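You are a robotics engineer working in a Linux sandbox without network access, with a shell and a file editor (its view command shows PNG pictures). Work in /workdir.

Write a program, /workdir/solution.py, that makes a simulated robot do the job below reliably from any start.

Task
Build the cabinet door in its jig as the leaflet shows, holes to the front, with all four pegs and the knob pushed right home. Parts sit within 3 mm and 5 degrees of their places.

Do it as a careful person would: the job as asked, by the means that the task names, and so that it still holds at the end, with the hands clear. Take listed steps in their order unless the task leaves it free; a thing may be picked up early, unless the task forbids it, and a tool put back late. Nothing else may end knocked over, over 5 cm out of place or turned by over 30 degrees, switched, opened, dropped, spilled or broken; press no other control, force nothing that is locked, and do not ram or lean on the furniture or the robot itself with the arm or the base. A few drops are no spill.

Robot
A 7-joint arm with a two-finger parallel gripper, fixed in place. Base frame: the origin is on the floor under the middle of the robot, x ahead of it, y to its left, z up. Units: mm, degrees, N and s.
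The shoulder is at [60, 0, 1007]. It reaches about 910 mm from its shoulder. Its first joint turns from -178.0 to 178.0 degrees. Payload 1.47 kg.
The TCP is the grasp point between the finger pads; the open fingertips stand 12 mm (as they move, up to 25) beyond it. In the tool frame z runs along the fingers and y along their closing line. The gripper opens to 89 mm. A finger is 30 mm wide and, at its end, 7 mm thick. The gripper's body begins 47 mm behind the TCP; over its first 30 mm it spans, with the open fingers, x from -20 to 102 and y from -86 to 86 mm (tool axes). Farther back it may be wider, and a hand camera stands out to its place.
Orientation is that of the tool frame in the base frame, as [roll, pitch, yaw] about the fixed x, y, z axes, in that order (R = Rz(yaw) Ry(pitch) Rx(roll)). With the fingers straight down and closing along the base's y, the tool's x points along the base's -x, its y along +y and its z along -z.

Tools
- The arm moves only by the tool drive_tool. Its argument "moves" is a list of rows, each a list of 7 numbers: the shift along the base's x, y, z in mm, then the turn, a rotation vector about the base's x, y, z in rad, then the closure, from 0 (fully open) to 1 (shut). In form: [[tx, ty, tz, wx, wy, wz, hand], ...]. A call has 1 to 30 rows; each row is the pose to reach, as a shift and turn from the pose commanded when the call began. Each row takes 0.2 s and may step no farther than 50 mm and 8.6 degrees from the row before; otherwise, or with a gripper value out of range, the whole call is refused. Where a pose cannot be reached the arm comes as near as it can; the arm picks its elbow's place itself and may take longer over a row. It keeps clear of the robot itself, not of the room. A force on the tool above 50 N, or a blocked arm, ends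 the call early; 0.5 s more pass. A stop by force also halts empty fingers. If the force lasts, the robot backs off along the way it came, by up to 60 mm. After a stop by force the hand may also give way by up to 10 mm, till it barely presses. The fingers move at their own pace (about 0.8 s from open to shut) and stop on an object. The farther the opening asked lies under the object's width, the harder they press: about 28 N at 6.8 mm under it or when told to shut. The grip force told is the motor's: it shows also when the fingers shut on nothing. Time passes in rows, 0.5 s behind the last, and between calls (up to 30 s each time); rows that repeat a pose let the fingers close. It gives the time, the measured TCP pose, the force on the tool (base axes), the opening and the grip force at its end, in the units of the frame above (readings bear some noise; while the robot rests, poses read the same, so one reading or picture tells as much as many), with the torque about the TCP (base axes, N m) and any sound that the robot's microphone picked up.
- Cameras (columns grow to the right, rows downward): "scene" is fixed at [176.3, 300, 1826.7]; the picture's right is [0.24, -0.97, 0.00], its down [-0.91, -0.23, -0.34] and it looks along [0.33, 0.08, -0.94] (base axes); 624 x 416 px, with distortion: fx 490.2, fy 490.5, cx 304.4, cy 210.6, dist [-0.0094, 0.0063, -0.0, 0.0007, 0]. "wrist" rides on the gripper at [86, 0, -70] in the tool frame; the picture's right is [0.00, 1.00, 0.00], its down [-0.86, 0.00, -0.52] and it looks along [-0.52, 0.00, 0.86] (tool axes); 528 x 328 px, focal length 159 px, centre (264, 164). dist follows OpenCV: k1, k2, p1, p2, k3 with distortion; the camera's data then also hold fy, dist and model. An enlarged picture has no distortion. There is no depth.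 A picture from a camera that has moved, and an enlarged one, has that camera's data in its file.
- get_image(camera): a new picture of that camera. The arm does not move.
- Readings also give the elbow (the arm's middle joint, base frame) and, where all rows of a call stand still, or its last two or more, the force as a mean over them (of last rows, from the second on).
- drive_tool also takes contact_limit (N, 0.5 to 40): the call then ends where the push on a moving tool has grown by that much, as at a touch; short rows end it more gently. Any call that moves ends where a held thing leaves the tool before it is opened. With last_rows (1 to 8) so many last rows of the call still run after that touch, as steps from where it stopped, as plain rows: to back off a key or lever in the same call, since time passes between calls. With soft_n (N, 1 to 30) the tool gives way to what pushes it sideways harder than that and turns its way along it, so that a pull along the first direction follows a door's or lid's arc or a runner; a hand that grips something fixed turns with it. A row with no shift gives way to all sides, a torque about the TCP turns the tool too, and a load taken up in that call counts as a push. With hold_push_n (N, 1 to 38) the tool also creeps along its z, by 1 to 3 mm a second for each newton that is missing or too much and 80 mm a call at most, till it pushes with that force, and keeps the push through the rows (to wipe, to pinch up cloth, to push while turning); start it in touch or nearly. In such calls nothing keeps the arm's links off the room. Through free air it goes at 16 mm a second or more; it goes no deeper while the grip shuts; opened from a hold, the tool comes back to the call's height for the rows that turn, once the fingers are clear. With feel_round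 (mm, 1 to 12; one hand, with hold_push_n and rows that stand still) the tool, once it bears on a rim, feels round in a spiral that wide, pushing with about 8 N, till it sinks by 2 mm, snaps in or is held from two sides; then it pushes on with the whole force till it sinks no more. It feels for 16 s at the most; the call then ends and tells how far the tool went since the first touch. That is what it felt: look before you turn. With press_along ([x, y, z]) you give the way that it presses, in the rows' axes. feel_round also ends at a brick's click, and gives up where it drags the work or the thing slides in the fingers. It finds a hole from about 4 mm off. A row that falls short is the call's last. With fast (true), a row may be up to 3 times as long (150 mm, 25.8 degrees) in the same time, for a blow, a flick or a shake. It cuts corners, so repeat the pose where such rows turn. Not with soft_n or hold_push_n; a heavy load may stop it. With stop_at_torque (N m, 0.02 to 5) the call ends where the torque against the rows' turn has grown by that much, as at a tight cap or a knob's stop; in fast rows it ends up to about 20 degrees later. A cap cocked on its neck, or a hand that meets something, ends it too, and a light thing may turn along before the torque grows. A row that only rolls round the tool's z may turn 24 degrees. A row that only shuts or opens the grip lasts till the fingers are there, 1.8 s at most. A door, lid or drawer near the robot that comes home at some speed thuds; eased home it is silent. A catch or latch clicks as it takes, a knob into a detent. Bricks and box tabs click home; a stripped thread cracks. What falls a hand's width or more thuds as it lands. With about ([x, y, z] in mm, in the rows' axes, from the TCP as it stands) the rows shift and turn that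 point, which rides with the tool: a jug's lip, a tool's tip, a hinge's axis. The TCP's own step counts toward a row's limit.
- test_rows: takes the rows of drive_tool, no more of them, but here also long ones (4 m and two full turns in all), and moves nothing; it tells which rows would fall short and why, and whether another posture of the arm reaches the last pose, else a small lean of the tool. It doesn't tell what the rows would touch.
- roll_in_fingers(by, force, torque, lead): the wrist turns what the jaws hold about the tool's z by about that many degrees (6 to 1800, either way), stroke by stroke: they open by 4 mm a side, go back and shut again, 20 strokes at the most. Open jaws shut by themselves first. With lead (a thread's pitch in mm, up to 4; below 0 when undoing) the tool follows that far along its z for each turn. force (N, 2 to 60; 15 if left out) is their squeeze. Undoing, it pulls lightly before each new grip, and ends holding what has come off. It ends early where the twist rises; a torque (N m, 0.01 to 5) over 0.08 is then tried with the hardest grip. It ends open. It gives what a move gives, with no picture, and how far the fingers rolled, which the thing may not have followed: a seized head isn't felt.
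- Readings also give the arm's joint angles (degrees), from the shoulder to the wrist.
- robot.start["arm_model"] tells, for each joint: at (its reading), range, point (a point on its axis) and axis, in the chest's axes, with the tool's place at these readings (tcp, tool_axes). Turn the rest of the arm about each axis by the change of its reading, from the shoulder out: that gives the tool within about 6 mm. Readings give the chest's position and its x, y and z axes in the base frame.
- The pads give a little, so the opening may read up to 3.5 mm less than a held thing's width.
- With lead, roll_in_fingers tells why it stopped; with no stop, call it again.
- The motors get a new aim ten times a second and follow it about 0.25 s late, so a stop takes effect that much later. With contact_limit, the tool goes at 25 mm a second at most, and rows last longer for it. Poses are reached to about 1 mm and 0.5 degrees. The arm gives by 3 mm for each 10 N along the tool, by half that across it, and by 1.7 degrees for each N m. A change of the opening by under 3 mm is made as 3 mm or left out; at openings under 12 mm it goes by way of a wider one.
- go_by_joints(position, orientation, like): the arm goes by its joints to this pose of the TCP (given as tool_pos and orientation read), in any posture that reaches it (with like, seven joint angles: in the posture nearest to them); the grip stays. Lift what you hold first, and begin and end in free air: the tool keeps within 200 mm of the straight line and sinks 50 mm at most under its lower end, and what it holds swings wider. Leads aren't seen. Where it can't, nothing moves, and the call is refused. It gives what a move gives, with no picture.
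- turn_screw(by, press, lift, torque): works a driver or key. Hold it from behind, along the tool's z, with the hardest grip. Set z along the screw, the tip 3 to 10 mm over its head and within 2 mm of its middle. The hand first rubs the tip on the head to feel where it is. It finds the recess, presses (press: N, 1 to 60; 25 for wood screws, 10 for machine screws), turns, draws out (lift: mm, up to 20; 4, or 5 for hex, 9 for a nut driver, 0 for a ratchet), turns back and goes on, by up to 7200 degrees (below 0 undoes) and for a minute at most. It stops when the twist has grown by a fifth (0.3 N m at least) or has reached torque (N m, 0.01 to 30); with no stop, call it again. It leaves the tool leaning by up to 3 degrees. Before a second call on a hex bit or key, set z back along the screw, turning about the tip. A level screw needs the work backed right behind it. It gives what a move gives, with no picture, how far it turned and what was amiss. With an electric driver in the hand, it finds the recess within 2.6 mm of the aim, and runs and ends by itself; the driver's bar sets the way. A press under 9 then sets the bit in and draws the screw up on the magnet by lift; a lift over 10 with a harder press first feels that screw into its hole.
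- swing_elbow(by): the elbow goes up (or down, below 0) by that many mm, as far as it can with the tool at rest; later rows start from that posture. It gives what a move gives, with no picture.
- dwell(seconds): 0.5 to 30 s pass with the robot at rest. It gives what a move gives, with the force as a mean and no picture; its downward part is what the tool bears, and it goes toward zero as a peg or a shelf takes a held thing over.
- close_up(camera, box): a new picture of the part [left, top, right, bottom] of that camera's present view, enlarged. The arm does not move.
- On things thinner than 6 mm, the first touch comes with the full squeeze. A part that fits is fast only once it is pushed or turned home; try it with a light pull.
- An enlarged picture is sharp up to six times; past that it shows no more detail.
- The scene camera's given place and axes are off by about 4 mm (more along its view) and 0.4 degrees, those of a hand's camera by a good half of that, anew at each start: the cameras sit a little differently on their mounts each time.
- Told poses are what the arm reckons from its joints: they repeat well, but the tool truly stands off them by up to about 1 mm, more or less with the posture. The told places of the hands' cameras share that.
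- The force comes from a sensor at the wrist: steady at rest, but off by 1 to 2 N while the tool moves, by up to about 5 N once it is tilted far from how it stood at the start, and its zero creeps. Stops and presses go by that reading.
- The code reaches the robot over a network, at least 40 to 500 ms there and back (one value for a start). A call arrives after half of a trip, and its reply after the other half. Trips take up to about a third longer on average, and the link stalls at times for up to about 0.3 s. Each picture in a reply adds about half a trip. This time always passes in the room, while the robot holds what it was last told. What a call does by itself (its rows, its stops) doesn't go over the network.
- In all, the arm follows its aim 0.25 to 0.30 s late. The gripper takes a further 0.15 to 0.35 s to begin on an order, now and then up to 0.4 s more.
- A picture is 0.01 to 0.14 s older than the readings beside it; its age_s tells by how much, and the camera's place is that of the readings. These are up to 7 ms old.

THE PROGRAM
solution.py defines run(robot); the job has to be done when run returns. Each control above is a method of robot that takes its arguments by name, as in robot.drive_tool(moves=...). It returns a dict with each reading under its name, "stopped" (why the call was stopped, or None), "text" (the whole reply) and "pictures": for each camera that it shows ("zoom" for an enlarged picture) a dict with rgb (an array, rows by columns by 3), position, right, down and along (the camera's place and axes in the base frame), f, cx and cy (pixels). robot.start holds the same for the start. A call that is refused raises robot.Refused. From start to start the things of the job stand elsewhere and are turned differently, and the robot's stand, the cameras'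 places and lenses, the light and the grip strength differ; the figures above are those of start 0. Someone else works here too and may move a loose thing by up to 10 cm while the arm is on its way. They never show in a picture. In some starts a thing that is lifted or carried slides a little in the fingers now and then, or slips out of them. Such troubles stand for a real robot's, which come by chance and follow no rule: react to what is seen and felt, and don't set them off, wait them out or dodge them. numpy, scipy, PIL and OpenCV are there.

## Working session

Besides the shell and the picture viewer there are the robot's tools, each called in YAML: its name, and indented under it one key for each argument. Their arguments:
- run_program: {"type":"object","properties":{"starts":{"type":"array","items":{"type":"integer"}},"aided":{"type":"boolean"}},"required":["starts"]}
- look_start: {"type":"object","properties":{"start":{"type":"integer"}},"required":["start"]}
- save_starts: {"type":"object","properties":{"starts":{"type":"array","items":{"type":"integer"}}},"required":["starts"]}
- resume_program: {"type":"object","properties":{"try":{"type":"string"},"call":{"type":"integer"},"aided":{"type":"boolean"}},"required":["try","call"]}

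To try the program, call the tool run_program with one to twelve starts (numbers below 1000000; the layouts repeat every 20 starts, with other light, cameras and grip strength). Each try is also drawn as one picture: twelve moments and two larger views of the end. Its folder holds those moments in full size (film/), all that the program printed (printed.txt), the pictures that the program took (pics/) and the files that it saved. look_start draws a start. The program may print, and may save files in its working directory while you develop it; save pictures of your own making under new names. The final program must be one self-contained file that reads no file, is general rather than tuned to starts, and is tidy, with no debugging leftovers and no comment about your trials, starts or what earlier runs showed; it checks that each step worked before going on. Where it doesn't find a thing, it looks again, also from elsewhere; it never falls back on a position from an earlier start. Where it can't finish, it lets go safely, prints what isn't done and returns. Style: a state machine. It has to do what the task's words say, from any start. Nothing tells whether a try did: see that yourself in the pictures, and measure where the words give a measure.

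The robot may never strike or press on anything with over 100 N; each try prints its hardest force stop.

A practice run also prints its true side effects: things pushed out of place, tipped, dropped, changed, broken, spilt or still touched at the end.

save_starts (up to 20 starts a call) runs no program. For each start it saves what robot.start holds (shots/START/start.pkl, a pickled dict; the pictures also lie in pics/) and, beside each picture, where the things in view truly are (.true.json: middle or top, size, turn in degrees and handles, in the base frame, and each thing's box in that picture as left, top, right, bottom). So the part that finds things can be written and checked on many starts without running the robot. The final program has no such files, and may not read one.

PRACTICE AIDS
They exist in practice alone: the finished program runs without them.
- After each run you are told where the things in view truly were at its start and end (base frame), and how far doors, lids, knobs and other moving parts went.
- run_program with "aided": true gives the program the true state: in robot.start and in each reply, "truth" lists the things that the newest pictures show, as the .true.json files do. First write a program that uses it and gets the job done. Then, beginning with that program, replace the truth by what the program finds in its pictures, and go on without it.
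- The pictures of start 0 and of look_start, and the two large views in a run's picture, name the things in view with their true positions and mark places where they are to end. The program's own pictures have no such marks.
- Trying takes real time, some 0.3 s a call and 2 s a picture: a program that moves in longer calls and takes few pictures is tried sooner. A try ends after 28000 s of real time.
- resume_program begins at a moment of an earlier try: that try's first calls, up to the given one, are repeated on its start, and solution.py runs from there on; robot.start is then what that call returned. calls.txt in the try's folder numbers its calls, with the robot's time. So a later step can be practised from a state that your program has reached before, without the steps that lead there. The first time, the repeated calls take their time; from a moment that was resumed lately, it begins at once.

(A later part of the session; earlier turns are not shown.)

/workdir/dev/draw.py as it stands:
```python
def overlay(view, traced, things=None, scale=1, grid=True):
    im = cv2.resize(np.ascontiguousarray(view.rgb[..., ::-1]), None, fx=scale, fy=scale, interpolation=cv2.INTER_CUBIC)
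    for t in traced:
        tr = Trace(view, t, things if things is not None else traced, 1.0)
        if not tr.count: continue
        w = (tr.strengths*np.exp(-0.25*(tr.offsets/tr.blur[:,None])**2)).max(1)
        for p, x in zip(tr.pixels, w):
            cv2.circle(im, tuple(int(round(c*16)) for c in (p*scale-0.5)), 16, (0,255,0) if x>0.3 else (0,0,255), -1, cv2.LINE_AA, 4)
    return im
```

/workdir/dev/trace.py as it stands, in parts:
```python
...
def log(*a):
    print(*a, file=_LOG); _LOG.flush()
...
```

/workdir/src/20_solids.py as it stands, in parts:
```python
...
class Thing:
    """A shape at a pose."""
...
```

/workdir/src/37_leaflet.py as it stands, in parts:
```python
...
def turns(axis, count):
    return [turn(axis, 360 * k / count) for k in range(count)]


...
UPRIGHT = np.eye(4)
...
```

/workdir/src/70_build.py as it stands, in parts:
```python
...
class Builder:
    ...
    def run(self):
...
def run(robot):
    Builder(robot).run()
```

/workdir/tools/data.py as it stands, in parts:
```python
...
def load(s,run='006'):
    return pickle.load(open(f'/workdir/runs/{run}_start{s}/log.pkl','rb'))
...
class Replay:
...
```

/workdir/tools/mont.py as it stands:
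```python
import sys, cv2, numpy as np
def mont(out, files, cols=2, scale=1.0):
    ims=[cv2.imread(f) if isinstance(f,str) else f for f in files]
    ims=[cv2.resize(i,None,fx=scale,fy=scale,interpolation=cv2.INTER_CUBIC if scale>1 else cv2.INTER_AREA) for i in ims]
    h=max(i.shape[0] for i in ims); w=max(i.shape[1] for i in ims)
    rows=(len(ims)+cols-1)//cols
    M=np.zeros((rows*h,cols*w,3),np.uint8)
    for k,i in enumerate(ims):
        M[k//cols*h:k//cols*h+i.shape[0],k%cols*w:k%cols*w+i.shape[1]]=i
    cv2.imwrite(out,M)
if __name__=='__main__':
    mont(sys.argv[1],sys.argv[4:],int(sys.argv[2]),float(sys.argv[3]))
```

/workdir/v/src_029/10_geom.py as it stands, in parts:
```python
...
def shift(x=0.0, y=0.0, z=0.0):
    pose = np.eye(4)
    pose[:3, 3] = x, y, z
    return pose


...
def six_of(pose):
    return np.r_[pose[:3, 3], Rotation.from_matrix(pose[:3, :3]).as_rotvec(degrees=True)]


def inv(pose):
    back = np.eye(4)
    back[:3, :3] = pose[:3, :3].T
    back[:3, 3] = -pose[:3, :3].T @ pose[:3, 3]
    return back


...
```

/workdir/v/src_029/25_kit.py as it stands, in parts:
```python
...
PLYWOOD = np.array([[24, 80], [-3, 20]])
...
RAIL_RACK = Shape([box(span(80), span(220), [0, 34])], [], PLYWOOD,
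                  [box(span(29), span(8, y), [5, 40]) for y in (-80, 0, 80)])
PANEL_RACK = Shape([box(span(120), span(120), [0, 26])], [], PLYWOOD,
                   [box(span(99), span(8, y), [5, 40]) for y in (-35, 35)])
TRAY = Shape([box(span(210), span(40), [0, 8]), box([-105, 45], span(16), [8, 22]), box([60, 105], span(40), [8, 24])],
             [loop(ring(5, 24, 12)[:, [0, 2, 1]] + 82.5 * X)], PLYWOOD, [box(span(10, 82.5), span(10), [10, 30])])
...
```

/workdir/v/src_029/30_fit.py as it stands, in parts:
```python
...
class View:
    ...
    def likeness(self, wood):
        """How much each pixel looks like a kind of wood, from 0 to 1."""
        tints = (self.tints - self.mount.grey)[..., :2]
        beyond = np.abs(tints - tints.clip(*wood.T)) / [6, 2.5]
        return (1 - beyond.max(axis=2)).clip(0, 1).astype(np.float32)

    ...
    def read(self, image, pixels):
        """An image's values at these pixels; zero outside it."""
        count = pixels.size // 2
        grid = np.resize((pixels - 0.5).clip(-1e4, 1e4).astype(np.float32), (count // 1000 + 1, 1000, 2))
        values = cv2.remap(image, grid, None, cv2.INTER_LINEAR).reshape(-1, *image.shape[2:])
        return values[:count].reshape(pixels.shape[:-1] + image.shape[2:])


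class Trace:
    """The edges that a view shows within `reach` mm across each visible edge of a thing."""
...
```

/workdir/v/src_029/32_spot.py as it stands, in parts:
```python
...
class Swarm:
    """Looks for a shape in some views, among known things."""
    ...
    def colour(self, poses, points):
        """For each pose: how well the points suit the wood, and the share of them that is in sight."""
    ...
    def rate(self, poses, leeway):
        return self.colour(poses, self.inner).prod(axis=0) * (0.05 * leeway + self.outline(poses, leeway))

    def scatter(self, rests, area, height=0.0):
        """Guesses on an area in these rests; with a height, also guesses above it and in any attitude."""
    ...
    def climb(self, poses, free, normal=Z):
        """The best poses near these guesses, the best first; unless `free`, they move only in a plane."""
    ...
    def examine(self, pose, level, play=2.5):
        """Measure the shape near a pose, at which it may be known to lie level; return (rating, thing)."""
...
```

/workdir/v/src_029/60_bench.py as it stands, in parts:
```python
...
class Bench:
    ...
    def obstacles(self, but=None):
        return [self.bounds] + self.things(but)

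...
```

run_program:
  starts: [200,201,202,203,205,207,210,212,218]
  aided: true

```text
start 200: the program ran to its end; ended at 407 s after 189 calls; force stops 0; side effects: shk panel on the floor; picture: runs/030_start200/film.png
truly, at the start (base frame, mm): hinge stile middle [404.0, 416.0, 762.0], turned -43.0 degrees; knob stile middle [344.0, 390.0, 762.0], turned -48.0 degrees; end rail middle [212.0, 559.0, 829.0], turned -45.0 degrees; middle rail middle [269.0, 615.0, 829.0], turned -45.0 degrees; end rail middle [325.0, 672.0, 829.0], turned 135.0 degrees; door panel middle [636.0, 269.0, 808.0], turned -45.0 degrees; door panel middle [686.0, 318.0, 808.0], turned -45.0 degrees; square peg middle [527.0, 244.0, 766.0], turned -45.0 degrees; square peg middle [550.0, 215.0, 766.0], turned -43.0 degrees; square peg middle [583.0, 187.0, 766.0], turned -45.0 degrees; square peg middle [607.0, 159.0, 766.0], turned -42.0 degrees; wooden knob middle [649.0, 122.0, 772.0], turned -45.0 degrees
truly, at the end (base frame, mm): hinge stile middle [484.0, 485.0, 802.0], turned -45.0 degrees; knob stile middle [342.0, 389.0, 762.0], turned -49.0 degrees; end rail middle [393.0, 575.0, 880.0], turned -45.0 degrees; middle rail middle [484.0, 485.0, 880.0], turned -45.0 degrees; end rail middle [574.0, 395.0, 880.0], turned 135.0 degrees; door panel middle [506.0, 295.0, 756.0], turned 34.0 degrees; door panel middle [-69.0, 590.0, 3.0], turned 50.0 degrees; square peg middle [564.0, 260.0, 744.0], turned 160.0 degrees; square peg middle [550.0, 215.0, 766.0], turned -43.0 degrees; square peg middle [583.0, 187.0, 766.0], turned -45.0 degrees; square peg middle [607.0, 159.0, 766.0], turned -42.0 degrees; wooden knob middle [649.0, 122.0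, 772.0], turned -45.0 degrees; leaflet middle [871.0, 444.0, 873.0], turned -51.0 degrees
carry: own release
carry: own release

start 201: the program ran to its end; ended at 386 s after 222 calls; force stops 0; side effects: none; picture: runs/030_start201/film.png
truly, at the start (base frame, mm): hinge stile middle [439.0, 244.0, 762.0], turned -46.0 degrees; knob stile middle [407.0, 179.0, 762.0], turned -46.0 degrees; end rail middle [247.0, 382.0, 829.0], turned -45.0 degrees; middle rail middle [304.0, 438.0, 829.0], turned -45.0 degrees; end rail middle [361.0, 495.0, 829.0], turned 135.0 degrees; door panel middle [672.0, 92.0, 808.0], turned -45.0 degrees; door panel middle [721.0, 142.0, 808.0], turned -45.0 degrees; square peg middle [561.0, 69.0, 766.0], turned -40.0 degrees; square peg middle [590.0, 39.0, 766.0], turned -45.0 degrees; square peg middle [619.0, 11.0, 766.0], turned -45.0 degrees; square peg middle [647.0, -18.0, 766.0], turned -45.0 degrees; wooden knob middle [739.0, -82.0, 760.0], turned -42.0 degrees
truly, at the end (base frame, mm): hinge stile middle [520.0, 308.0, 802.0], turned -45.0 degrees; knob stile middle [407.0, 179.0, 762.0], turned -46.0 degrees; end rail middle [430.0, 398.0, 880.0], turned -43.0 degrees; middle rail middle [520.0, 308.0, 880.0], turned -45.0 degrees; end rail middle [610.0, 218.0, 880.0], turned 135.0 degrees; door panel middle [450.0, 323.0, 796.0], turned -45.0 degrees; door panel middle [403.0, 341.0, 782.0], turned 35.0 degrees; square peg middle [561.0, 69.0, 766.0], turned -40.0 degrees; square peg middle [590.0, 39.0, 766.0], turned -45.0 degrees; square peg middle [619.0, 11.0, 766.0], turned -45.0 degrees; square peg middle [647.0, -18.0, 766.0], turned -45.0 degrees; wooden knob middle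 [739.0, -82.0, 760.0], turned -42.0 degrees
grasp: the part has left the fingers
carry: own release
carry: own release

start 202: the program ran to its end; ended at 334 s after 195 calls; force stops 0; side effects: none; picture: runs/030_start202/film.png
truly, at the start (base frame, mm): hinge stile middle [380.0, 268.0, 762.0], turned -47.0 degrees; knob stile middle [296.0, 252.0, 762.0], turned -46.0 degrees; end rail middle [141.0, 417.0, 829.0], turned -45.0 degrees; middle rail middle [198.0, 474.0, 829.0], turned -45.0 degrees; end rail middle [255.0, 530.0, 829.0], turned 135.0 degrees; door panel middle [566.0, 127.0, 808.0], turned -45.0 degrees; door panel middle [615.0, 177.0, 808.0], turned -45.0 degrees; square peg middle [462.0, 100.0, 766.0], turned -52.0 degrees; square peg middle [489.0, 69.0, 766.0], turned -40.0 degrees; square peg middle [517.0, 37.0, 766.0], turned -40.0 degrees; square peg middle [541.0, 23.0, 766.0], turned -47.0 degrees; wooden knob middle [614.0, -63.0, 760.0], turned -64.0 degrees
truly, at the end (base frame, mm): hinge stile middle [414.0, 343.0, 802.0], turned -45.0 degrees; knob stile middle [296.0, 252.0, 762.0], turned -46.0 degrees; end rail middle [324.0, 433.0, 880.0], turned -45.0 degrees; middle rail middle [414.0, 343.0, 880.0], turned -45.0 degrees; end rail middle [504.0, 253.0, 880.0], turned 135.0 degrees; door panel middle [315.0, 299.0, 770.0], turned -45.0 degrees; door panel middle [310.0, 309.0, 775.0], turned -44.0 degrees; square peg middle [462.0, 100.0, 766.0], turned -52.0 degrees; square peg middle [489.0, 69.0, 766.0], turned -40.0 degrees; square peg middle [517.0, 37.0, 766.0], turned -40.0 degrees; square peg middle [541.0, 23.0, 766.0], turned -47.0 degrees; wooden knob middle [614.0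, -63.0, 760.0], turned -64.0 degrees
carry: own release
carry: own release

start 203: the program ran to its end; ended at 321 s after 189 calls; force stops 0; side effects: none; picture: runs/030_start203/film.png
truly, at the start (base frame, mm): hinge stile middle [433.0, 281.0, 762.0], turned -42.0 degrees; knob stile middle [371.0, 244.0, 762.0], turned -45.0 degrees; end rail middle [212.0, 417.0, 829.0], turned -45.0 degrees; middle rail middle [269.0, 474.0, 829.0], turned -45.0 degrees; end rail middle [325.0, 530.0, 829.0], turned 135.0 degrees; door panel middle [636.0, 127.0, 808.0], turned -45.0 degrees; door panel middle [686.0, 177.0, 808.0], turned -45.0 degrees; square peg middle [526.0, 104.0, 766.0], turned -39.0 degrees; square peg middle [566.0, 61.0, 766.0], turned -46.0 degrees; square peg middle [583.0, 46.0, 766.0], turned -45.0 degrees; square peg middle [612.0, 18.0, 766.0], turned -45.0 degrees; wooden knob middle [649.0, -20.0, 772.0], turned -45.0 degrees
truly, at the end (base frame, mm): hinge stile middle [484.0, 344.0, 802.0], turned -45.0 degrees; knob stile middle [371.0, 244.0, 762.0], turned -45.0 degrees; end rail middle [394.0, 434.0, 880.0], turned -45.0 degrees; middle rail middle [484.0, 344.0, 880.0], turned -45.0 degrees; end rail middle [574.0, 254.0, 880.0], turned 135.0 degrees; door panel middle [492.0, 189.0, 770.0], turned 137.0 degrees; door panel middle [453.0, 255.0, 766.0], turned 45.0 degrees; square peg middle [526.0, 104.0, 766.0], turned -39.0 degrees; square peg middle [566.0, 61.0, 766.0], turned -46.0 degrees; square peg middle [583.0, 46.0, 766.0], turned -45.0 degrees; square peg middle [612.0, 18.0, 766.0], turned -45.0 degrees; wooden knob middle [649.0, -20.0, 772.0], turned -45.0 degrees; leaflet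 middle [857.0, 301.0, 873.0], turned -48.0 degrees
carry: own release
carry: own release

start 205: the program ran to its end; ended at 313 s after 189 calls; force stops 0; side effects: none; picture: runs/030_start205/film.png
truly, at the start (base frame, mm): hinge stile middle [355.0, 280.0, 762.0], turned -51.0 degrees; knob stile middle [304.0, 226.0, 762.0], turned -44.0 degrees; end rail middle [141.0, 417.0, 829.0], turned -45.0 degrees; middle rail middle [198.0, 474.0, 829.0], turned -45.0 degrees; end rail middle [254.0, 530.0, 829.0], turned 135.0 degrees; door panel middle [566.0, 127.0, 808.0], turned -45.0 degrees; door panel middle [615.0, 177.0, 808.0], turned -45.0 degrees; square peg middle [456.0, 103.0, 766.0], turned -45.0 degrees; square peg middle [489.0, 69.0, 766.0], turned -47.0 degrees; square peg middle [510.0, 46.0, 766.0], turned -46.0 degrees; square peg middle [549.0, 14.0, 766.0], turned -43.0 degrees; wooden knob middle [612.0, -81.0, 751.0], turned 140.0 degrees
truly, at the end (base frame, mm): hinge stile middle [414.0, 343.0, 802.0], turned -45.0 degrees; knob stile middle [304.0, 225.0, 762.0], turned -43.0 degrees; end rail middle [324.0, 433.0, 880.0], turned -43.0 degrees; middle rail middle [414.0, 343.0, 880.0], turned -45.0 degrees; end rail middle [505.0, 253.0, 880.0], turned 135.0 degrees; door panel middle [305.0, 344.0, 775.0], turned -45.0 degrees; door panel middle [298.0, 323.0, 773.0], turned -45.0 degrees; square peg middle [456.0, 103.0, 766.0], turned -45.0 degrees; square peg middle [489.0, 69.0, 766.0], turned -47.0 degrees; square peg middle [510.0, 46.0, 766.0], turned -46.0 degrees; square peg middle [549.0, 14.0, 766.0], turned -43.0 degrees; wooden knob middle [612.0, -81.0, 751.0], turned 140.0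 degrees; leaflet middle [889.0, 205.0, 873.0], turned -46.0 degrees
carry: own release
carry: own release

start 207: the program ran to its end; ended at 328 s after 188 calls; force stops 0; side effects: none; picture: runs/030_start207/film.png
truly, at the start (base frame, mm): hinge stile middle [414.0, 295.0, 762.0], turned -43.0 degrees; knob stile middle [356.0, 277.0, 762.0], turned -42.0 degrees; end rail middle [177.0, 453.0, 829.0], turned -45.0 degrees; middle rail middle [233.0, 509.0, 829.0], turned -45.0 degrees; end rail middle [290.0, 566.0, 829.0], turned 135.0 degrees; door panel middle [601.0, 163.0, 808.0], turned -45.0 degrees; door panel middle [650.0, 212.0, 808.0], turned -45.0 degrees; square peg middle [501.0, 129.0, 766.0], turned -41.0 degrees; square peg middle [521.0, 108.0, 766.0], turned -41.0 degrees; square peg middle [548.0, 81.0, 766.0], turned -45.0 degrees; square peg middle [576.0, 53.0, 766.0], turned -45.0 degrees; wooden knob middle [680.0, -44.0, 751.0], turned 29.0 degrees
truly, at the end (base frame, mm): hinge stile middle [449.0, 379.0, 802.0], turned -45.0 degrees; knob stile middle [356.0, 277.0, 762.0], turned -42.0 degrees; end rail middle [358.0, 469.0, 880.0], turned -45.0 degrees; middle rail middle [449.0, 379.0, 880.0], turned -45.0 degrees; end rail middle [539.0, 289.0, 880.0], turned 136.0 degrees; door panel middle [435.0, 273.0, 767.0], turned 44.0 degrees; door panel middle [540.0, 195.0, 772.0], turned -104.0 degrees; square peg middle [501.0, 129.0, 766.0], turned -41.0 degrees; square peg middle [521.0, 108.0, 766.0], turned -41.0 degrees; square peg middle [548.0, 81.0, 766.0], turned -45.0 degrees; square peg middle [576.0, 53.0, 766.0], turned -45.0 degrees; wooden knob middle [680.0, -44.0, 751.0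], turned 29.0 degrees; leaflet middle [874.0, 329.0, 873.0], turned -55.0 degrees
carry: own release
carry: own release

start 210: the program ran to its end; ended at 318 s after 193 calls; force stops 0; side effects: none; picture: runs/030_start210/film.png
truly, at the start (base frame, mm): hinge stile middle [519.0, 43.0, 762.0], turned -90.0 degrees; knob stile middle [422.0, 65.0, 762.0], turned -92.0 degrees; end rail middle [445.0, 295.0, 829.0], turned -90.0 degrees; middle rail middle [525.0, 295.0, 829.0], turned -90.0 degrees; end rail middle [605.0, 295.0, 829.0], turned 90.0 degrees; door panel middle [540.0, -210.0, 808.0], turned -90.0 degrees; door panel middle [610.0, -210.0, 808.0], turned -90.0 degrees; square peg middle [444.0, -139.0, 766.0], turned -90.0 degrees; square peg middle [447.0, -175.0, 766.0], turned -94.0 degrees; square peg middle [444.0, -211.0, 766.0], turned -99.0 degrees; square peg middle [441.0, -281.0, 766.0], turned -91.0 degrees; wooden knob middle [439.0, -394.0, 751.0], turned 8.0 degrees
truly, at the end (base frame, mm): 
carry: own release
carry: own release

start 212: the program ran to its end; ended at 426 s after 192 calls; force stops 0; side effects: none; picture: runs/030_start212/film.png
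truly, at the start (base frame, mm): hinge stile middle [531.0, 331.0, 762.0], turned -41.0 degrees; knob stile middle [463.0, 247.0, 762.0], turned -48.0 degrees; end rail middle [318.0, 453.0, 829.0], turned -45.0 degrees; middle rail middle [375.0, 509.0, 829.0], turned -45.0 degrees; end rail middle [431.0, 566.0, 829.0], turned 135.0 degrees; door panel middle [742.0, 163.0, 808.0], turned -45.0 degrees; door panel middle [792.0, 212.0, 808.0], turned -45.0 degrees; square peg middle [630.0, 138.0, 766.0], turned -48.0 degrees; square peg middle [661.0, 110.0, 766.0], turned -45.0 degrees; square peg middle [692.0, 77.0, 766.0], turned -51.0 degrees; square peg middle [720.0, 53.0, 766.0], turned -44.0 degrees; wooden knob middle [818.0, -41.0, 751.0], turned 37.0 degrees
truly, at the end (base frame, mm): hinge stile middle [590.0, 379.0, 802.0], turned -45.0 degrees; knob stile middle [463.0, 247.0, 762.0], turned -48.0 degrees; end rail middle [500.0, 469.0, 880.0], turned -45.0 degrees; middle rail middle [590.0, 379.0, 880.0], turned -45.0 degrees; end rail middle [681.0, 289.0, 880.0], turned 135.0 degrees; door panel middle [570.0, 319.0, 788.0], turned 44.0 degrees; door panel middle [810.0, 266.0, 762.0], turned -78.0 degrees; square peg middle [630.0, 138.0, 766.0], turned -48.0 degrees; square peg middle [661.0, 110.0, 766.0], turned -45.0 degrees; square peg middle [692.0, 77.0, 766.0], turned -51.0 degrees; square peg middle [720.0, 53.0, 766.0], turned -44.0 degrees; wooden knob middle [818.0, -41.0, 751.0], turned 37.0 degrees
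carry: own release
carry: own release

start 218: the program ran to its end; ended at 470 s after 280 calls; force stops 0; side effects: none; picture: runs/030_start218/film.png
truly, at the start (base frame, mm): hinge stile middle [369.0, 409.0, 762.0], turned -54.0 degrees; knob stile middle [342.0, 302.0, 762.0], turned -50.0 degrees; end rail middle [177.0, 523.0, 829.0], turned -45.0 degrees; middle rail middle [233.0, 580.0, 829.0], turned -45.0 degrees; end rail middle [290.0, 636.0, 829.0], turned 135.0 degrees; door panel middle [601.0, 233.0, 808.0], turned -45.0 degrees; door panel middle [650.0, 283.0, 808.0], turned -45.0 degrees; square peg middle [491.0, 209.0, 766.0], turned -45.0 degrees; square peg middle [524.0, 177.0, 766.0], turned -41.0 degrees; square peg middle [557.0, 139.0, 766.0], turned -48.0 degrees; square peg middle [576.0, 124.0, 766.0], turned -45.0 degrees; wooden knob middle [671.0, 35.0, 751.0], turned -91.0 degrees
truly, at the end (base frame, mm): hinge stile middle [450.0, 449.0, 802.0], turned -45.0 degrees; knob stile middle [342.0, 302.0, 763.0], turned -50.0 degrees; end rail middle [359.0, 540.0, 880.0], turned -44.0 degrees; middle rail middle [450.0, 450.0, 880.0], turned -45.0 degrees; end rail middle [540.0, 359.0, 880.0], turned 135.0 degrees; door panel middle [587.0, 242.0, 820.0], turned -44.0 degrees; door panel middle [335.0, 421.0, 765.0], turned -47.0 degrees; square peg middle [491.0, 209.0, 766.0], turned -45.0 degrees; square peg middle [524.0, 177.0, 766.0], turned -41.0 degrees; square peg middle [557.0, 139.0, 766.0], turned -48.0 degrees; square peg middle [576.0, 124.0, 766.0], turned -45.0 degrees; wooden knob middle [671.0, 35.0, 751.0], turned -91.0 degrees
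look_around: the racks were not found
look_around: the racks were not found
look_around: the racks were not found
look_around: the racks were not found
look_around: the racks were not found
look_around: the racks were not found
carry: own release
carry: own release
```

```bash
cd /workdir && for r in runs/030_*; do echo $r; grep -E "own release of|found PANEL|MISSING" $r/log.txt | tail -n +3 | cut -c1-150; done; cat > /tmp/v.py <<'E'
exec(open('/workdir/tools/data.py').read())
ims=[]
for r in sorted(glob.glob('runs/030_*')):
    fs=sorted(glob.glob(r+'/pics/*_zoom.png'))
    ims.append(cv2.imread(fs[-5]))
cv2.imwrite('/tmp/a.png',np.vstack([np.hstack(ims[i:i+3]) for i in (0,3,6)]))
E
python3 /tmp/v.py
```

```text
runs/030_start200
** own release of left panel at [ 71. -47. 267.] 6 15
  M019 stock 7 mounts [array([-3.9, -0.5, -1.1,  0.1, -0.1,  0.2]), array([ 7.1,  2.2,  7. ,  0.5, -0.2, -0. ])] MISSING ['PEG']
  found PANEL 0.56 [ 150. -119.   17.   72.  -88.  -70.] err [-0.4 -1.7  1.1]
** own release of left panel at [ 45. -48. 326.] 21 36
  M021 stock 6 mounts [array([-3.9, -0.5, -1.1,  0.1, -0.1,  0.2]), array([ 7. ,  3.4,  7.1,  0.5, -0.2, -0. ])] MISSING ['PANEL', 'PEG']
runs/030_start201
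** own release of left panel at [-64. -50. 333.] 11 14
  found PANEL 0.53 [ -60.  -38.   57.   -0. -175.   42.] err [0.5 0.2 0. ]
** own release of left panel at [  7. -46. 317.] 10 17
  M024 stock 7 mounts [array([-1.4,  0.8, -1.9,  0.2,  0.3,  0.3]), array([-2.6,  7.2, -2. ,  0.1,  0.1, -0.1])] MISSING ['PANEL']
  found PANEL 0.51 [-106.  -59.   42.  108.   22.  102.] err [ 0.2 -0.3  0.2]
runs/030_start202
** own release of left panel at [-64. -50. 333.] 10 15
  found PANEL 0.54 [ -40.  -98.   29.   -1. -152.  -96.] err [-0.5  0.4  0.1]
** own release of left panel at [-28. -49. 325.] 11 17
  M023 stock 7 mounts [array([-1.4, -1.9, -1.6, -0.4, -0.4,  0.1]), array([-3.1,  2.9,  0.2,  0.4,  0. ,  0.2])] MISSING ['PANEL']
  found PANEL 0.46 [ -49.  -97.   36.   -0. -151.  -96.] err [0.6 1.1 1. ]
runs/030_start203
** own release of left panel at [228. -45. 185.] 1 15
  found PANEL 0.62 [ 114. -105.   30.    2. -151.  -94.] err [ 1.1 -0.6  0.3]
** own release of left panel at [-64. -50. 333.] 14 17
  M021 stock 7 mounts [array([ 1.3,  1.8,  1.4, -0.1,  0.1,  0. ]), array([-0.5,  2.9, -0.9,  0.3,  0.1,  0. ])] MISSING ['PANEL']
  found PANEL 0.46 [ 40. -85.  26.  50. -81. -49.] err [ 0.8 -0.  -0.1]
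runs/030_start205
** own release of left panel at [-64. -50. 333.] 9 14
  found PANEL 0.49 [-76. -69.  37. 125.   0.  -0.] err [-0.5  1.1  0.4]
** own release of left panel at [-64. -50. 333.] 14 17
  M021 stock 7 mounts [array([-2.9, -0.2, -1.4, -0.1,  0.2,  0. ]), array([-3.3,  2.5,  0.3,  0. ,  0.1,  0.1])] MISSING ['PANEL']
  found PANEL 0.46 [-67. -97.  32. 120.  -0.  -0.] err [ 0.1 -0.2 -0.8]
runs/030_start207
** own release of left panel at [-31. -49. 317.] 9 15
  M019 stock 7 mounts [array([ 0.7,  1.1, -8.5, -0.1, -0.2,  0.4]), array([ 0.6,  7.8, -0.4,  0.2,  0.3,  0.2])] MISSING ['PANEL']
** own release of left panel at [ 81. -45. 301.] 8 17
  M021 stock 7 mounts [array([ 0.7,  1.1, -8.5, -0.1, -0.2,  0.4]), array([ 0.5,  9.2, -0.2,  0.2,  0.3,  0.2])] MISSING ['PANEL']
  found PANEL 0.49 [194. -65.  32. 101. -39. -60.] err [-0.3 -1.4  0.3]
runs/030_start210
** own release of left panel at [131. -47. 235.] 4 15
  found PANEL 0.46 [  9. -86.  23.  88. -52. -85.] err [-1.   0.7  0.5]
** own release of left panel at [-64. -50. 333.] 13 16
  M021 stock 7 mounts [array([ 0.9, -0.4, -0.3, -0. , -0.1,  0.1]), array([ 5.3,  2.8,  2.4, -0. , -0.1, -0.4])] MISSING ['PEG']
  found PANEL 0.38 [ 36. -98.   3.  65. -76. -76.] err ?
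  found PANEL 0.39 [ -43. -142.   18.    8.  133.  114.] err ?
runs/030_start212
** own release of left panel at [-59. -50. 331.] 12 15
  M019 stock 7 mounts [array([-1.7,  0. ,  1. , -0.3,  0.1, -0.1]), array([ 1.6,  2. ,  0.3, -0.4, -0.1, -0.2])] MISSING ['PANEL']
** own release of left panel at [183. -46. 267.] 5 17
  found PANEL 0.49 [235.  76.  23.  29. 119.  93.] err [0.5 0.8 0.6]
  found PANEL 0.43 [ 28. -56.  48. 127.  -1. 127.] err [0.2 0.6 0.1]
runs/030_start218
** own release of left panel at [195. -47. 202.] 2 15
  M019 stock 6 mounts [array([-2.3,  0.1, -1. ,  0.1,  0.2,  0.1]), array([-0.3,  1.8,  2.9,  0.2, -0.1, -0.2])] MISSING ['PANEL', 'KNOB']
  found PANEL 0.30 [260.  25.  70.  -0.  -0.  -0.] ERR [0.2 1.7 1.9]
** own release of left panel at [-64. -50. 358.] 13 16
  M021 stock 6 mounts [array([-2.3,  0.1, -1. ,  0.1,  0.2,  0.1]), array([-0.1,  2.1,  3. ,  0.2, -0.1, -0.2])] MISSING ['PANEL', 'PEG']
  found PANEL 0.37 [ -60. -103.   26.   73.    0.   -5.] ERR [ 0.3 -2.5  0.9]
```

View /tmp/a.png

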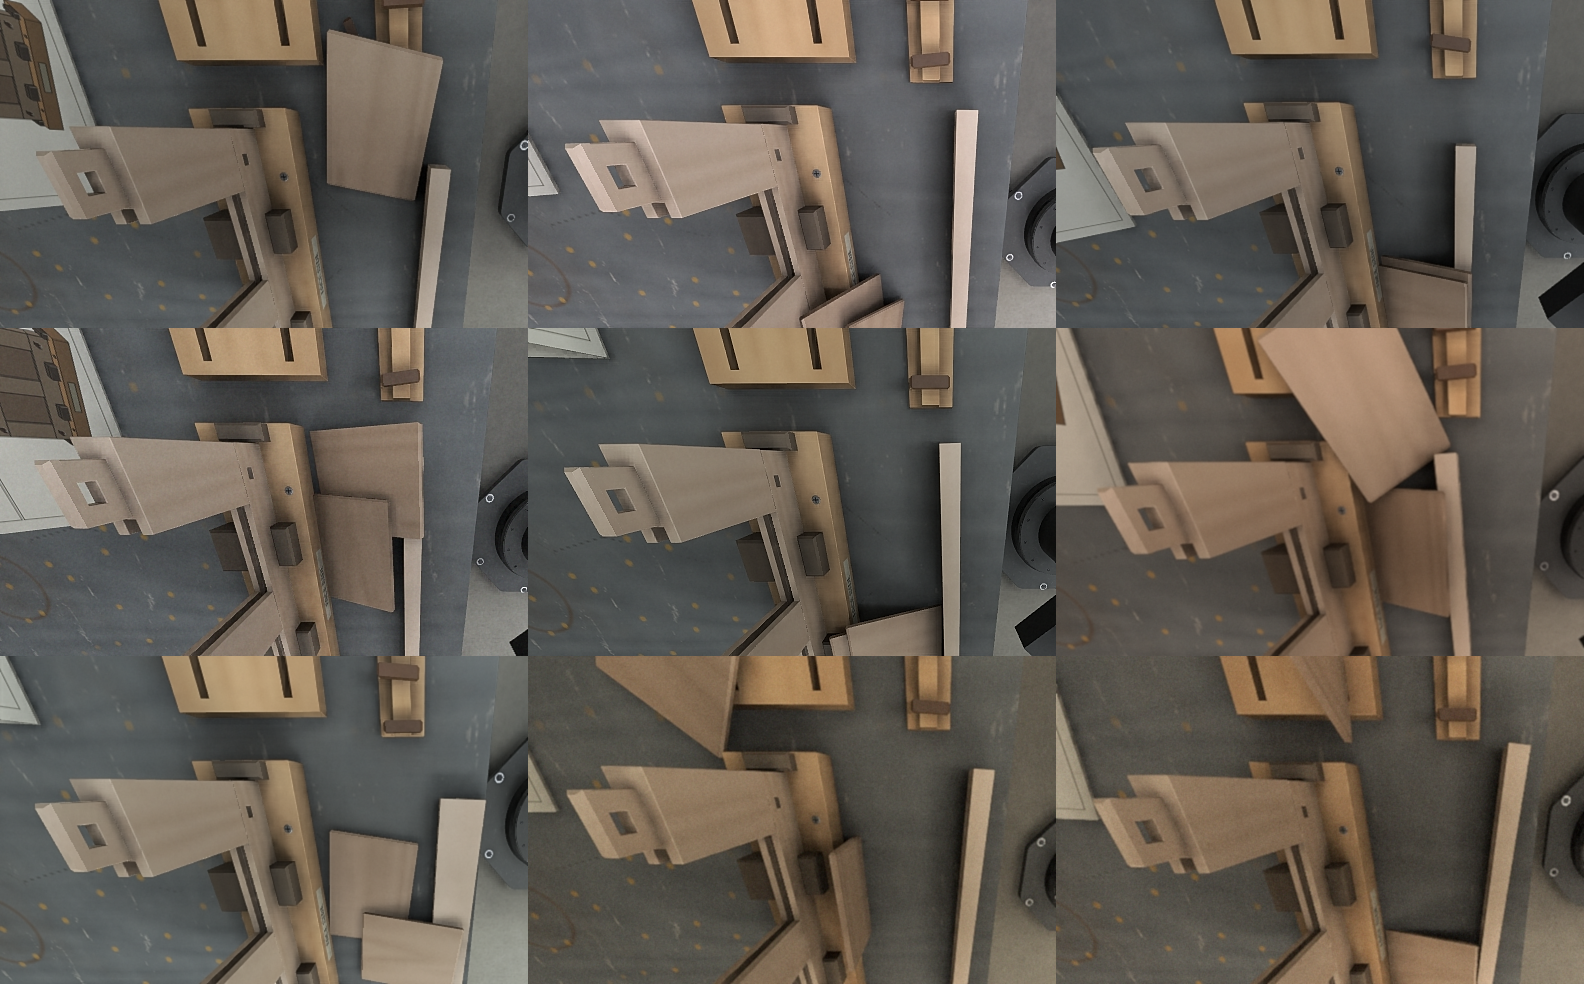

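```bash
cd /workdir
cat > /tmp/r.py <<'E'
exec(open('/workdir/tools/data.py').read())
N={id(v):k for k,v in globals().copy().items() if isinstance(v,Shape)}
r=Replay(sys.argv[1]); b=Builder(r)
class Stop(BaseException): pass
def ff(self,views):
    global V,B; V,B=views,self; raise Stop
Bench.find_fixtures=ff
try: b.run()
except Stop: pass
J=B.jig.pose
print('grey',V[0].mount.grey)
for shape in (RAIL_RACK,PANEL_RACK,TRAY):
    swarm = Swarm(V, shape, [B.top, *B.obstacles()])
    poses = swarm.climb(swarm.scatter([UPRIGHT], B.top), free=False)
    true=J@{RAIL_RACK:shift(-245,-60),PANEL_RACK:shift(260,-10),TRAY:shift(290,-140)}[shape]
    for p in poses[:4]+[true]:
        R=[swarm.examine(p@y,level=True) for y in turns(Z,2)]
        print(N[id(shape)],six_of(inv(J)@p).round(),[round(float(x[0]),2) for x in R],swarm.colour(p[None],swarm.inner).ravel(),swarm.rate(p[None],1))
    B.fixtures[shape]=Thing(shape,true)
ims=[np.ascontiguousarray(v.rgb[...,::-1]) for v in V[:3]]+[cv2.cvtColor(np.uint8(255*v.likeness(PLYWOOD)),8) for v in V[:3]]
cv2.imwrite('/tmp/a.png',np.vstack([np.hstack(ims[:3]),np.hstack(ims[3:])]))
E
OMP_NUM_THREADS=1 python3 /tmp/r.py 030_start218
```

```text
grey [ 15.6   -1.94 422.55]
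RAIL_RACK [-245.  -59.    0.    0.    0.  180.] [0.0, 0.0] [0.9 1. ] [0.48]
RAIL_RACK [-263.  -60.    0.    0.    0.  180.] [0.1, 0.1] [0.78 1.  ] [0.23]
RAIL_RACK [-245.  -15.    0.   -0.   -0. -180.] [0.0, 0.0] [0.68 1.  ] [0.23]
RAIL_RACK [-245.   -2.    0.    0.    0.  180.] [0.0, 0.0] [0.73 1.  ] [0.23]
RAIL_RACK [-245.  -60.    0.    0.    0.    0.] [0.27, 0.27] [0.89 1.  ] [0.48]
PANEL_RACK [261. -11.   0.   0.   0.  89.] [0.33, 0.33] [0.94 1.  ] [0.56]
PANEL_RACK [261.  10.   0.   0.   0.  90.] [0.17, 0.17] [0.71 1.  ] [0.3]
PANEL_RACK [236. -11.   0.   0.   0.  -0.] [0.12, 0.11] [0.68 1.  ] [0.21]
PANEL_RACK [259. -95.   0.   0.   0. 176.] [0.13, 0.13] [0.68 1.  ] [0.19]
PANEL_RACK [260. -10.   0.   0.   0.   0.] [0.33, 0.33] [0.92 1.  ] [0.52]
TRAY [ 290. -141.    0.    0.    0.   -0.] [0.38, 0.25] [0.93 1.  ] [0.49]
TRAY [ 291. -141.    0.    0.    0.  180.] [0.25, 0.38] [0.86 1.  ] [0.34]
TRAY [ 306. -141.    0.    0.    0.  179.] [0.19, 0.25] [0.82 1.  ] [0.34]
TRAY [ 360. -141.    0.    0.    0.  180.] [0.13, 0.14] [0.7 1. ] [0.27]
TRAY [ 290. -140.    0.    0.    0.    0.] [0.38, 0.25] [0.93 1.  ] [0.44]
```

View /tmp/a.png

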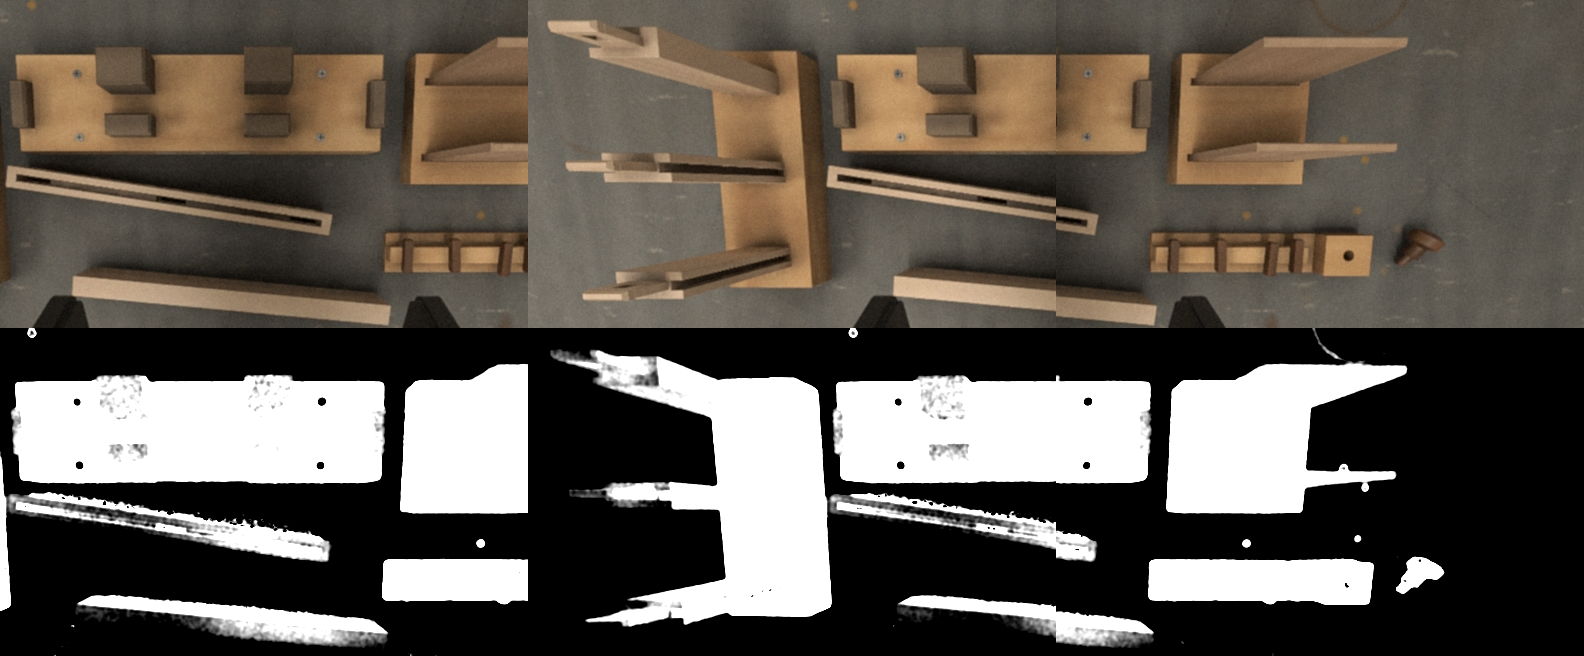

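```bash
cd /workdir && df -h /workdir | tail -1; du -sh runs data; ls runs | tr '\n' ' '; cat > tools/grab_tour.py <<'E'
# store the calls up to the first take_stock, with truth -> data/tour_RUN.pkl
import pickle,glob,sys,os
for d in sorted(glob.glob('/workdir/runs/0*')):
    run=d.split('/')[-1]
    if run<'026' or os.path.exists(f'/workdir/data/tour_{run}.pkl') or not os.path.exists(d+'/rec0.pkl'): continue
    if glob.glob('/workdir/data/tour_*_'+run.split('_')[1]+'.pkl'): continue
    f=open(d+'/rec0.pkl','rb'); out=[pickle.load(f)]; n=0
    try:
        while n<2:
            out.append(pickle.load(f)); n+=out[-1][1].get('camera')=='scene'
    except EOFError: continue
    pickle.dump(out,open(f'/workdir/data/tour_{run}.pkl','wb'))
E
python3 tools/grab_tour.py; ls data/tour* | wc -l
cat > /tmp/g.py <<'E'
exec(open('/workdir/tools/data.py').read())
import re
for f in sorted(glob.glob('data/tour_*.pkl')):
    r=pickle.load(open(f,'rb')); P=[(c[1]['camera'],c[2]['pictures']['zoom']) for c in r[1:] if c[0]=='close_up']
    s=f[10:-4]
    for k in (1,7,-1):
        rgb=np.asarray(P[k][1]['rgb']); s+=' | f%4.0f'%P[k][1]['f']
        for sg in (0.7,1.2):
            im=100*np.log(cv2.GaussianBlur(rgb.astype(np.float32),(0,0),sg)+25)
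            sl=np.linalg.norm(np.gradient(cv2.blur(im,(1,7))[::4],axis=1),axis=2)
            s+=' %.2f %4.1f'%(np.median(sl),np.percentile(sl,99)/np.median(sl))
    L=open('runs/'+f[10:-4]+'/log.txt').read()
    R=[float(x) for x in re.findall(r'found \w+ (\d\.\d+)',L)[:12]]
    print(s,'| rating mean %.2f min %.2f'%(np.mean(R),min(R)) if R else '')
E
OMP_NUM_THREADS=1 python3 /tmp/g.py
```

```text
/dev/vda        252G  9.2G   73G  12% /
6.4G	runs
1.1G	data
002_start0 003_start0 004_start0 004_start3 004_start4 005_start5 006_start1 006_start10 006_start12 006_start14 006_start17 006_start6 006_start7 006_start8 007_start0 008_start0 009_start0 010_start0 011_start0 012_start8 013_start0 013_start1 013_start12 013_start6 014_start0 014_start1 014_start12 014_start6 015_start6 016_start0 016_start1 016_start12 016_start6 017_start0 017_start12 017_start14 017_start2 017_start3 017_start4 018_start10 018_start11 018_start13 018_start15 018_start16 018_start5 018_start7 018_start9 019_start18 019_start19 019_start20 019_start22 020_start20 021_start20 022_start20 022_start21 022_start23 022_start24 022_start25 022_start32 023_start20 023_start21 023_start23 023_start24 023_start25 023_start32 024_start3 025_start42 025_start46 025_start52 025_start55 026_start100 026_start101 026_start103 026_start105 026_start107 026_start109 026_start110 026_start112 026_start114 026_start116 026_start117 026_start46 027_start100 027_start116 027_start117 027_start122 027_start123 027_start129 027_start132 027_start138 028_start140 028_start141 028_start144 028_start145 028_start146 028_start147 028_start148 028_start150 028_start151 029_start152 029_start153 029_start154 029_start155 029_start156 029_start157 029_start159 029_start162 029_start163 030_start200 030_start201 030_start202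 030_start203 030_start205 030_start207 030_start210 030_start212 030_start218 41
026_start100 | f 437 0.51 41.9 0.45 41.5 | f 400 0.70 37.3 0.63 34.1 | f1046 0.76 25.9 0.69 24.5 | rating mean 0.54 min 0.39
026_start101 | f 438 0.65 31.4 0.52 34.5 | f 395 0.77 31.6 0.64 31.7 | f 990 0.77 44.4 0.69 41.0 | rating mean 0.52 min 0.36
026_start103 | f 431 0.63 32.6 0.51 35.7 | f 394 0.75 32.0 0.64 32.2 | f 946 1.41 17.1 1.12 18.6 | rating mean 0.49 min 0.32
026_start109 | f 437 0.58 35.8 0.47 38.7 | f 389 0.69 32.1 0.59 31.9 | f1366 0.77 29.3 0.67 28.5 | rating mean 0.49 min 0.36
026_start110 | f 431 0.98 23.0 0.69 28.6 | f 392 1.09 21.0 0.81 24.6 | f1020 0.86 26.3 0.73 27.3 
026_start112 | f 433 0.66 36.5 0.53 39.0 | f 394 0.78 36.2 0.67 33.0 | f1152 0.94 18.7 0.73 20.6 | rating mean 0.55 min 0.35
026_start114 | f 430 0.55 42.2 0.48 40.7 | f 401 0.73 38.3 0.65 34.4 | f1542 0.71 26.0 0.64 24.7 | rating mean 0.51 min 0.36
026_start116 | f 435 0.79 24.8 0.60 29.5 | f 394 0.95 23.2 0.75 25.4 | f1244 0.95 17.8 0.71 20.6 | rating mean 0.47 min 0.31
026_start117 | f 431 0.80 30.7 0.61 35.1 | f 394 0.96 29.3 0.78 28.2 | f1133 0.78 26.4 0.68 25.5 | rating mean 0.54 min 0.34
026_start46 | f 437 0.63 30.3 0.51 33.1 | f 398 0.82 25.8 0.70 26.1 | f 972 0.94 31.1 0.81 31.0 
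027_start122 | f 435 1.02 22.1 0.73 27.0 | f 392 1.17 21.2 0.86 24.2 | f1836 0.49 40.0 0.43 38.3 | rating mean 0.48 min 0.35
027_start123 | f 442 0.92 22.8 0.67 27.6 | f 398 1.00 23.0 0.76 26.7 | f1464 0.80 24.3 0.68 24.0 | rating mean 0.48 min 0.33
027_start129 | f 433 0.90 23.5 0.65 28.3 | f 398 1.00 25.6 0.76 27.7 | f1446 0.81 22.6 0.69 21.9 | rating mean 0.51 min 0.33
027_start132 | f 435 0.76 29.7 0.59 32.9 | f 398 0.88 28.4 0.70 29.4 | f 975 1.10 22.8 0.85 25.6 | rating mean 0.52 min 0.32
027_start138 | f 440 0.51 44.0 0.48 41.6 | f 398 0.73 32.4 0.69 29.2 | f1015 1.17 15.0 0.87 17.1 | rating mean 0.52 min 0.35
028_start140 | f 430 0.97 23.9 0.69 26.8 | f 402 1.13 25.4 0.84 25.7 | f1311 0.69 29.0 0.57 28.8 | rating mean 0.53 min 0.38
028_start141 | f 437 0.89 22.9 0.64 27.9 | f 392 1.02 24.9 0.77 27.7 | f1429 0.49 38.7 0.41 37.7 | rating mean 0.51 min 0.36
028_start144 | f 430 0.53 44.6 0.45 43.2 | f 389 0.72 40.7 0.63 36.5 | f1336 1.17 19.1 0.89 21.9 | rating mean 0.55 min 0.34
028_start145 | f 437 0.54 41.9 0.47 41.0 | f 401 0.69 34.6 0.62 31.5 | f1375 0.60 31.3 0.51 31.7 | rating mean 0.53 min 0.38
028_start146 | f 437 0.52 48.9 0.46 46.6 | f 398 0.76 38.4 0.69 32.8 | f1278 0.73 30.4 0.68 28.2 | rating mean 0.56 min 0.41
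028_start147 | f 428 1.02 21.5 0.72 26.8 | f 387 1.16 22.8 0.86 25.4 | f 997 0.84 25.5 0.74 24.8 | rating mean 0.51 min 0.33
028_start148 | f 431 0.54 41.7 0.47 40.9 | f 395 0.73 34.8 0.67 31.6 | f 978 0.77 42.1 0.71 38.0 | rating mean 0.53 min 0.38
028_start150 | f 435 0.52 50.3 0.44 50.0 | f 396 0.67 43.2 0.59 38.2 | f1277 0.60 32.5 0.54 31.7 | rating mean 0.56 min 0.37
028_start151 | f 438 0.58 37.5 0.47 40.4 | f 401 0.72 37.4 0.62 34.9 | f 974 0.87 31.0 0.70 33.4 | rating mean 0.52 min 0.34
029_start152 | f 438 0.55 42.3 0.48 41.5 | f 394 0.72 35.8 0.64 32.9 | f1014 1.01 27.5 0.78 30.7 | rating mean 0.54 min 0.33
029_start153 | f 437 0.53 42.5 0.46 42.0 | f 398 0.75 34.4 0.68 30.9 | f1464 0.57 36.7 0.47 36.4 | rating mean 0.55 min 0.39
029_start154 | f 433 0.76 29.0 0.58 32.2 | f 398 0.92 27.1 0.75 28.1 | f1033 0.86 28.3 0.72 29.0 | rating mean 0.49 min 0.30
029_start155 | f 435 0.56 43.7 0.48 42.9 | f 400 0.74 39.6 0.64 35.1 | f1117 0.75 27.6 0.68 24.9 | rating mean 0.57 min 0.35
029_start156 | f 430 1.03 20.1 0.73 25.6 | f 395 1.17 21.5 0.88 23.7 | f 983 1.09 18.5 0.85 21.2 | rating mean 0.50 min 0.31
029_start157 | f 435 0.55 43.6 0.49 42.7 | f 396 0.77 32.9 0.70 29.5 | f1025 0.88 23.8 0.75 24.7 | rating mean 0.54 min 0.36
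029_start159 | f 437 0.57 38.4 0.48 39.4 | f 400 0.79 32.8 0.69 30.8 | f1097 0.96 19.4 0.76 21.1 | rating mean 0.54 min 0.39
029_start162 | f 435 0.77 31.2 0.59 35.3 | f 398 0.90 30.9 0.73 31.1 | f1086 1.01 18.1 0.79 20.6 | rating mean 0.52 min 0.36
029_start163 | f 437 0.52 43.1 0.45 43.0 | f 394 0.67 39.5 0.59 36.7 | f1049 0.87 27.5 0.74 26.0 | rating mean 0.55 min 0.37
030_start200 | f 435 0.59 38.4 0.49 39.9 | f 394 0.78 33.3 0.68 30.6 | f 982 0.79 26.8 0.74 25.3 | rating mean 0.55 min 0.36
030_start201 | f 435 0.56 38.6 0.47 39.4 | f 398 0.70 38.1 0.60 35.3 | f1089 0.88 19.9 0.71 21.3 | rating mean 0.55 min 0.36
030_start202 | f 435 0.54 43.4 0.46 43.3 | f 395 0.70 38.5 0.63 35.2 | f1049 0.76 27.1 0.67 26.0 | rating mean 0.56 min 0.36
030_start203 | f 430 0.80 29.5 0.60 33.7 | f 394 0.96 29.2 0.75 30.6 | f 965 0.91 26.1 0.82 25.2 | rating mean 0.54 min 0.35
030_start205 | f 431 0.59 42.9 0.50 41.8 | f 398 0.73 39.5 0.64 36.1 | f1138 0.89 25.3 0.75 25.8 | rating mean 0.54 min 0.34
030_start207 | f 437 0.55 38.2 0.47 39.5 | f 401 0.75 32.8 0.69 31.1 | f 984 1.05 21.1 0.86 21.7 | rating mean 0.50 min 0.33
030_start210 | f 438 0.47 53.0 0.42 51.5 | f 395 0.61 40.2 0.55 36.3 | f1007 0.73 34.6 0.66 33.0 | rating mean 0.54 min 0.37
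030_start212 | f 430 0.90 24.0 0.66 28.1 | f 395 1.04 22.3 0.79 24.7 | f1387 0.54 35.9 0.44 35.2 | rating mean 0.48 min 0.33
```

```bash
cd /workdir && cat > /tmp/b.py <<'E'
exec(open('/workdir/tools/data.py').read())
N={id(v):k for k,v in globals().copy().items() if isinstance(v,Shape)}
class Stop(BaseException): pass
_m=measure
def measure(views,traced,things,doubts,reach):
    f=_m(views,traced,things,doubts,reach)
    if len(views)==6 and reach==10:
        global V,JG,F; V,JG,F=views,traced[0],f; raise Stop
    return f
for run in sys.argv[1:]:
    r=Replay(run); b=Builder(r)
    try: b.run()
    except Stop: pass
    out=[]
    for v in V:
        t=Trace(v,JG,[],1.0); steps=np.arange(-6,7)
        lines=t.pixels[:,None]+steps[:,None]*t.across[:,None]
        along=t.across[:,::-1]*[-1,1]
        p=np.mean([v.read(cv2.GaussianBlur(v.rgb.astype(np.float32),(0,0),0.7),lines+k*along[:,None]) for k in (-3,-1.5,0,1.5,3)],axis=0).mean(axis=2)
        for q in p:
            if q[-1]>q[0]: q=q[::-1]
            if q[0]/q[-1]>1.4 and np.all(np.diff(q)<1.5):
                row=[]
                for d in (np.log(q+25),q,q**2.2):
                    g=(-np.diff(d)).clip(0)**2; x=steps[1:]-.5; m=g@x/g.sum(); row.append(m)
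                out.append(row+[np.sqrt(2*g@(x-m)**2/g.sum())])
    print(run,'support %.2f'%F.support,six_of(V[0].mount.pose).round(1),len(out),'bias log/srgb/lin, sigma',np.median(out,axis=0),'iqr',np.subtract(*np.percentile(out,[75,25],axis=0))[:3])
E
export OMP_NUM_THREADS=1; python3 /tmp/b.py 030_start218 030_start207 030_start212 030_start202 & python3 /tmp/b.py 028_start150 029_start154 029_start156 030_start210; wait
```

```text
030_start218 support 0.40 [-2.3  0.1 -1.   0.1  0.2  0.1] 553 bias log/srgb/lin, sigma [ 0.1  -0.14 -0.51  1.35] iqr [1.29 1.35 1.43]
030_start207 support 0.60 [ 0.7  1.1 -8.5 -0.1 -0.2  0.4] 692 bias log/srgb/lin, sigma [ 0.14 -0.11 -0.42  1.25] iqr [1.11 1.01 1.07]
030_start212 support 0.58 [-1.7  0.   1.  -0.3  0.1 -0.1] 627 bias log/srgb/lin, sigma [ 0.06 -0.17 -0.53  1.21] iqr [0.91 0.9  1.07]
030_start202 support 0.62 [-1.4 -1.9 -1.6 -0.4 -0.4  0.1] 592 bias log/srgb/lin, sigma [-0.07 -0.26 -0.56  1.04] iqr [1.04 1.01 1.21]
028_start150 support 0.65 [-2.8 -0.7  1.3 -0.  -0.1 -0.1] 374 bias log/srgb/lin, sigma [-0.18 -0.34 -0.57  1.14] iqr [1.42 1.61 1.95]
029_start154 support 0.56 [ 1.3 -0.4 -2.   0.3 -0.   0. ] 671 bias log/srgb/lin, sigma [ 0.15 -0.12 -0.51  1.25] iqr [1.05 1.05 1.17]
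029_start156 support 0.61 [ 1.7  1.2 -0.5 -0.1 -0.1  0.1] 527 bias log/srgb/lin, sigma [-0.07 -0.27 -0.55  1.17] iqr [0.84 0.9  1.06]
030_start210 support 0.64 [ 0.9 -0.4 -0.3 -0.  -0.1  0.1] 588 bias log/srgb/lin, sigma [-0.01 -0.21 -0.49  1.09] iqr [0.99 1.03 1.12]
```

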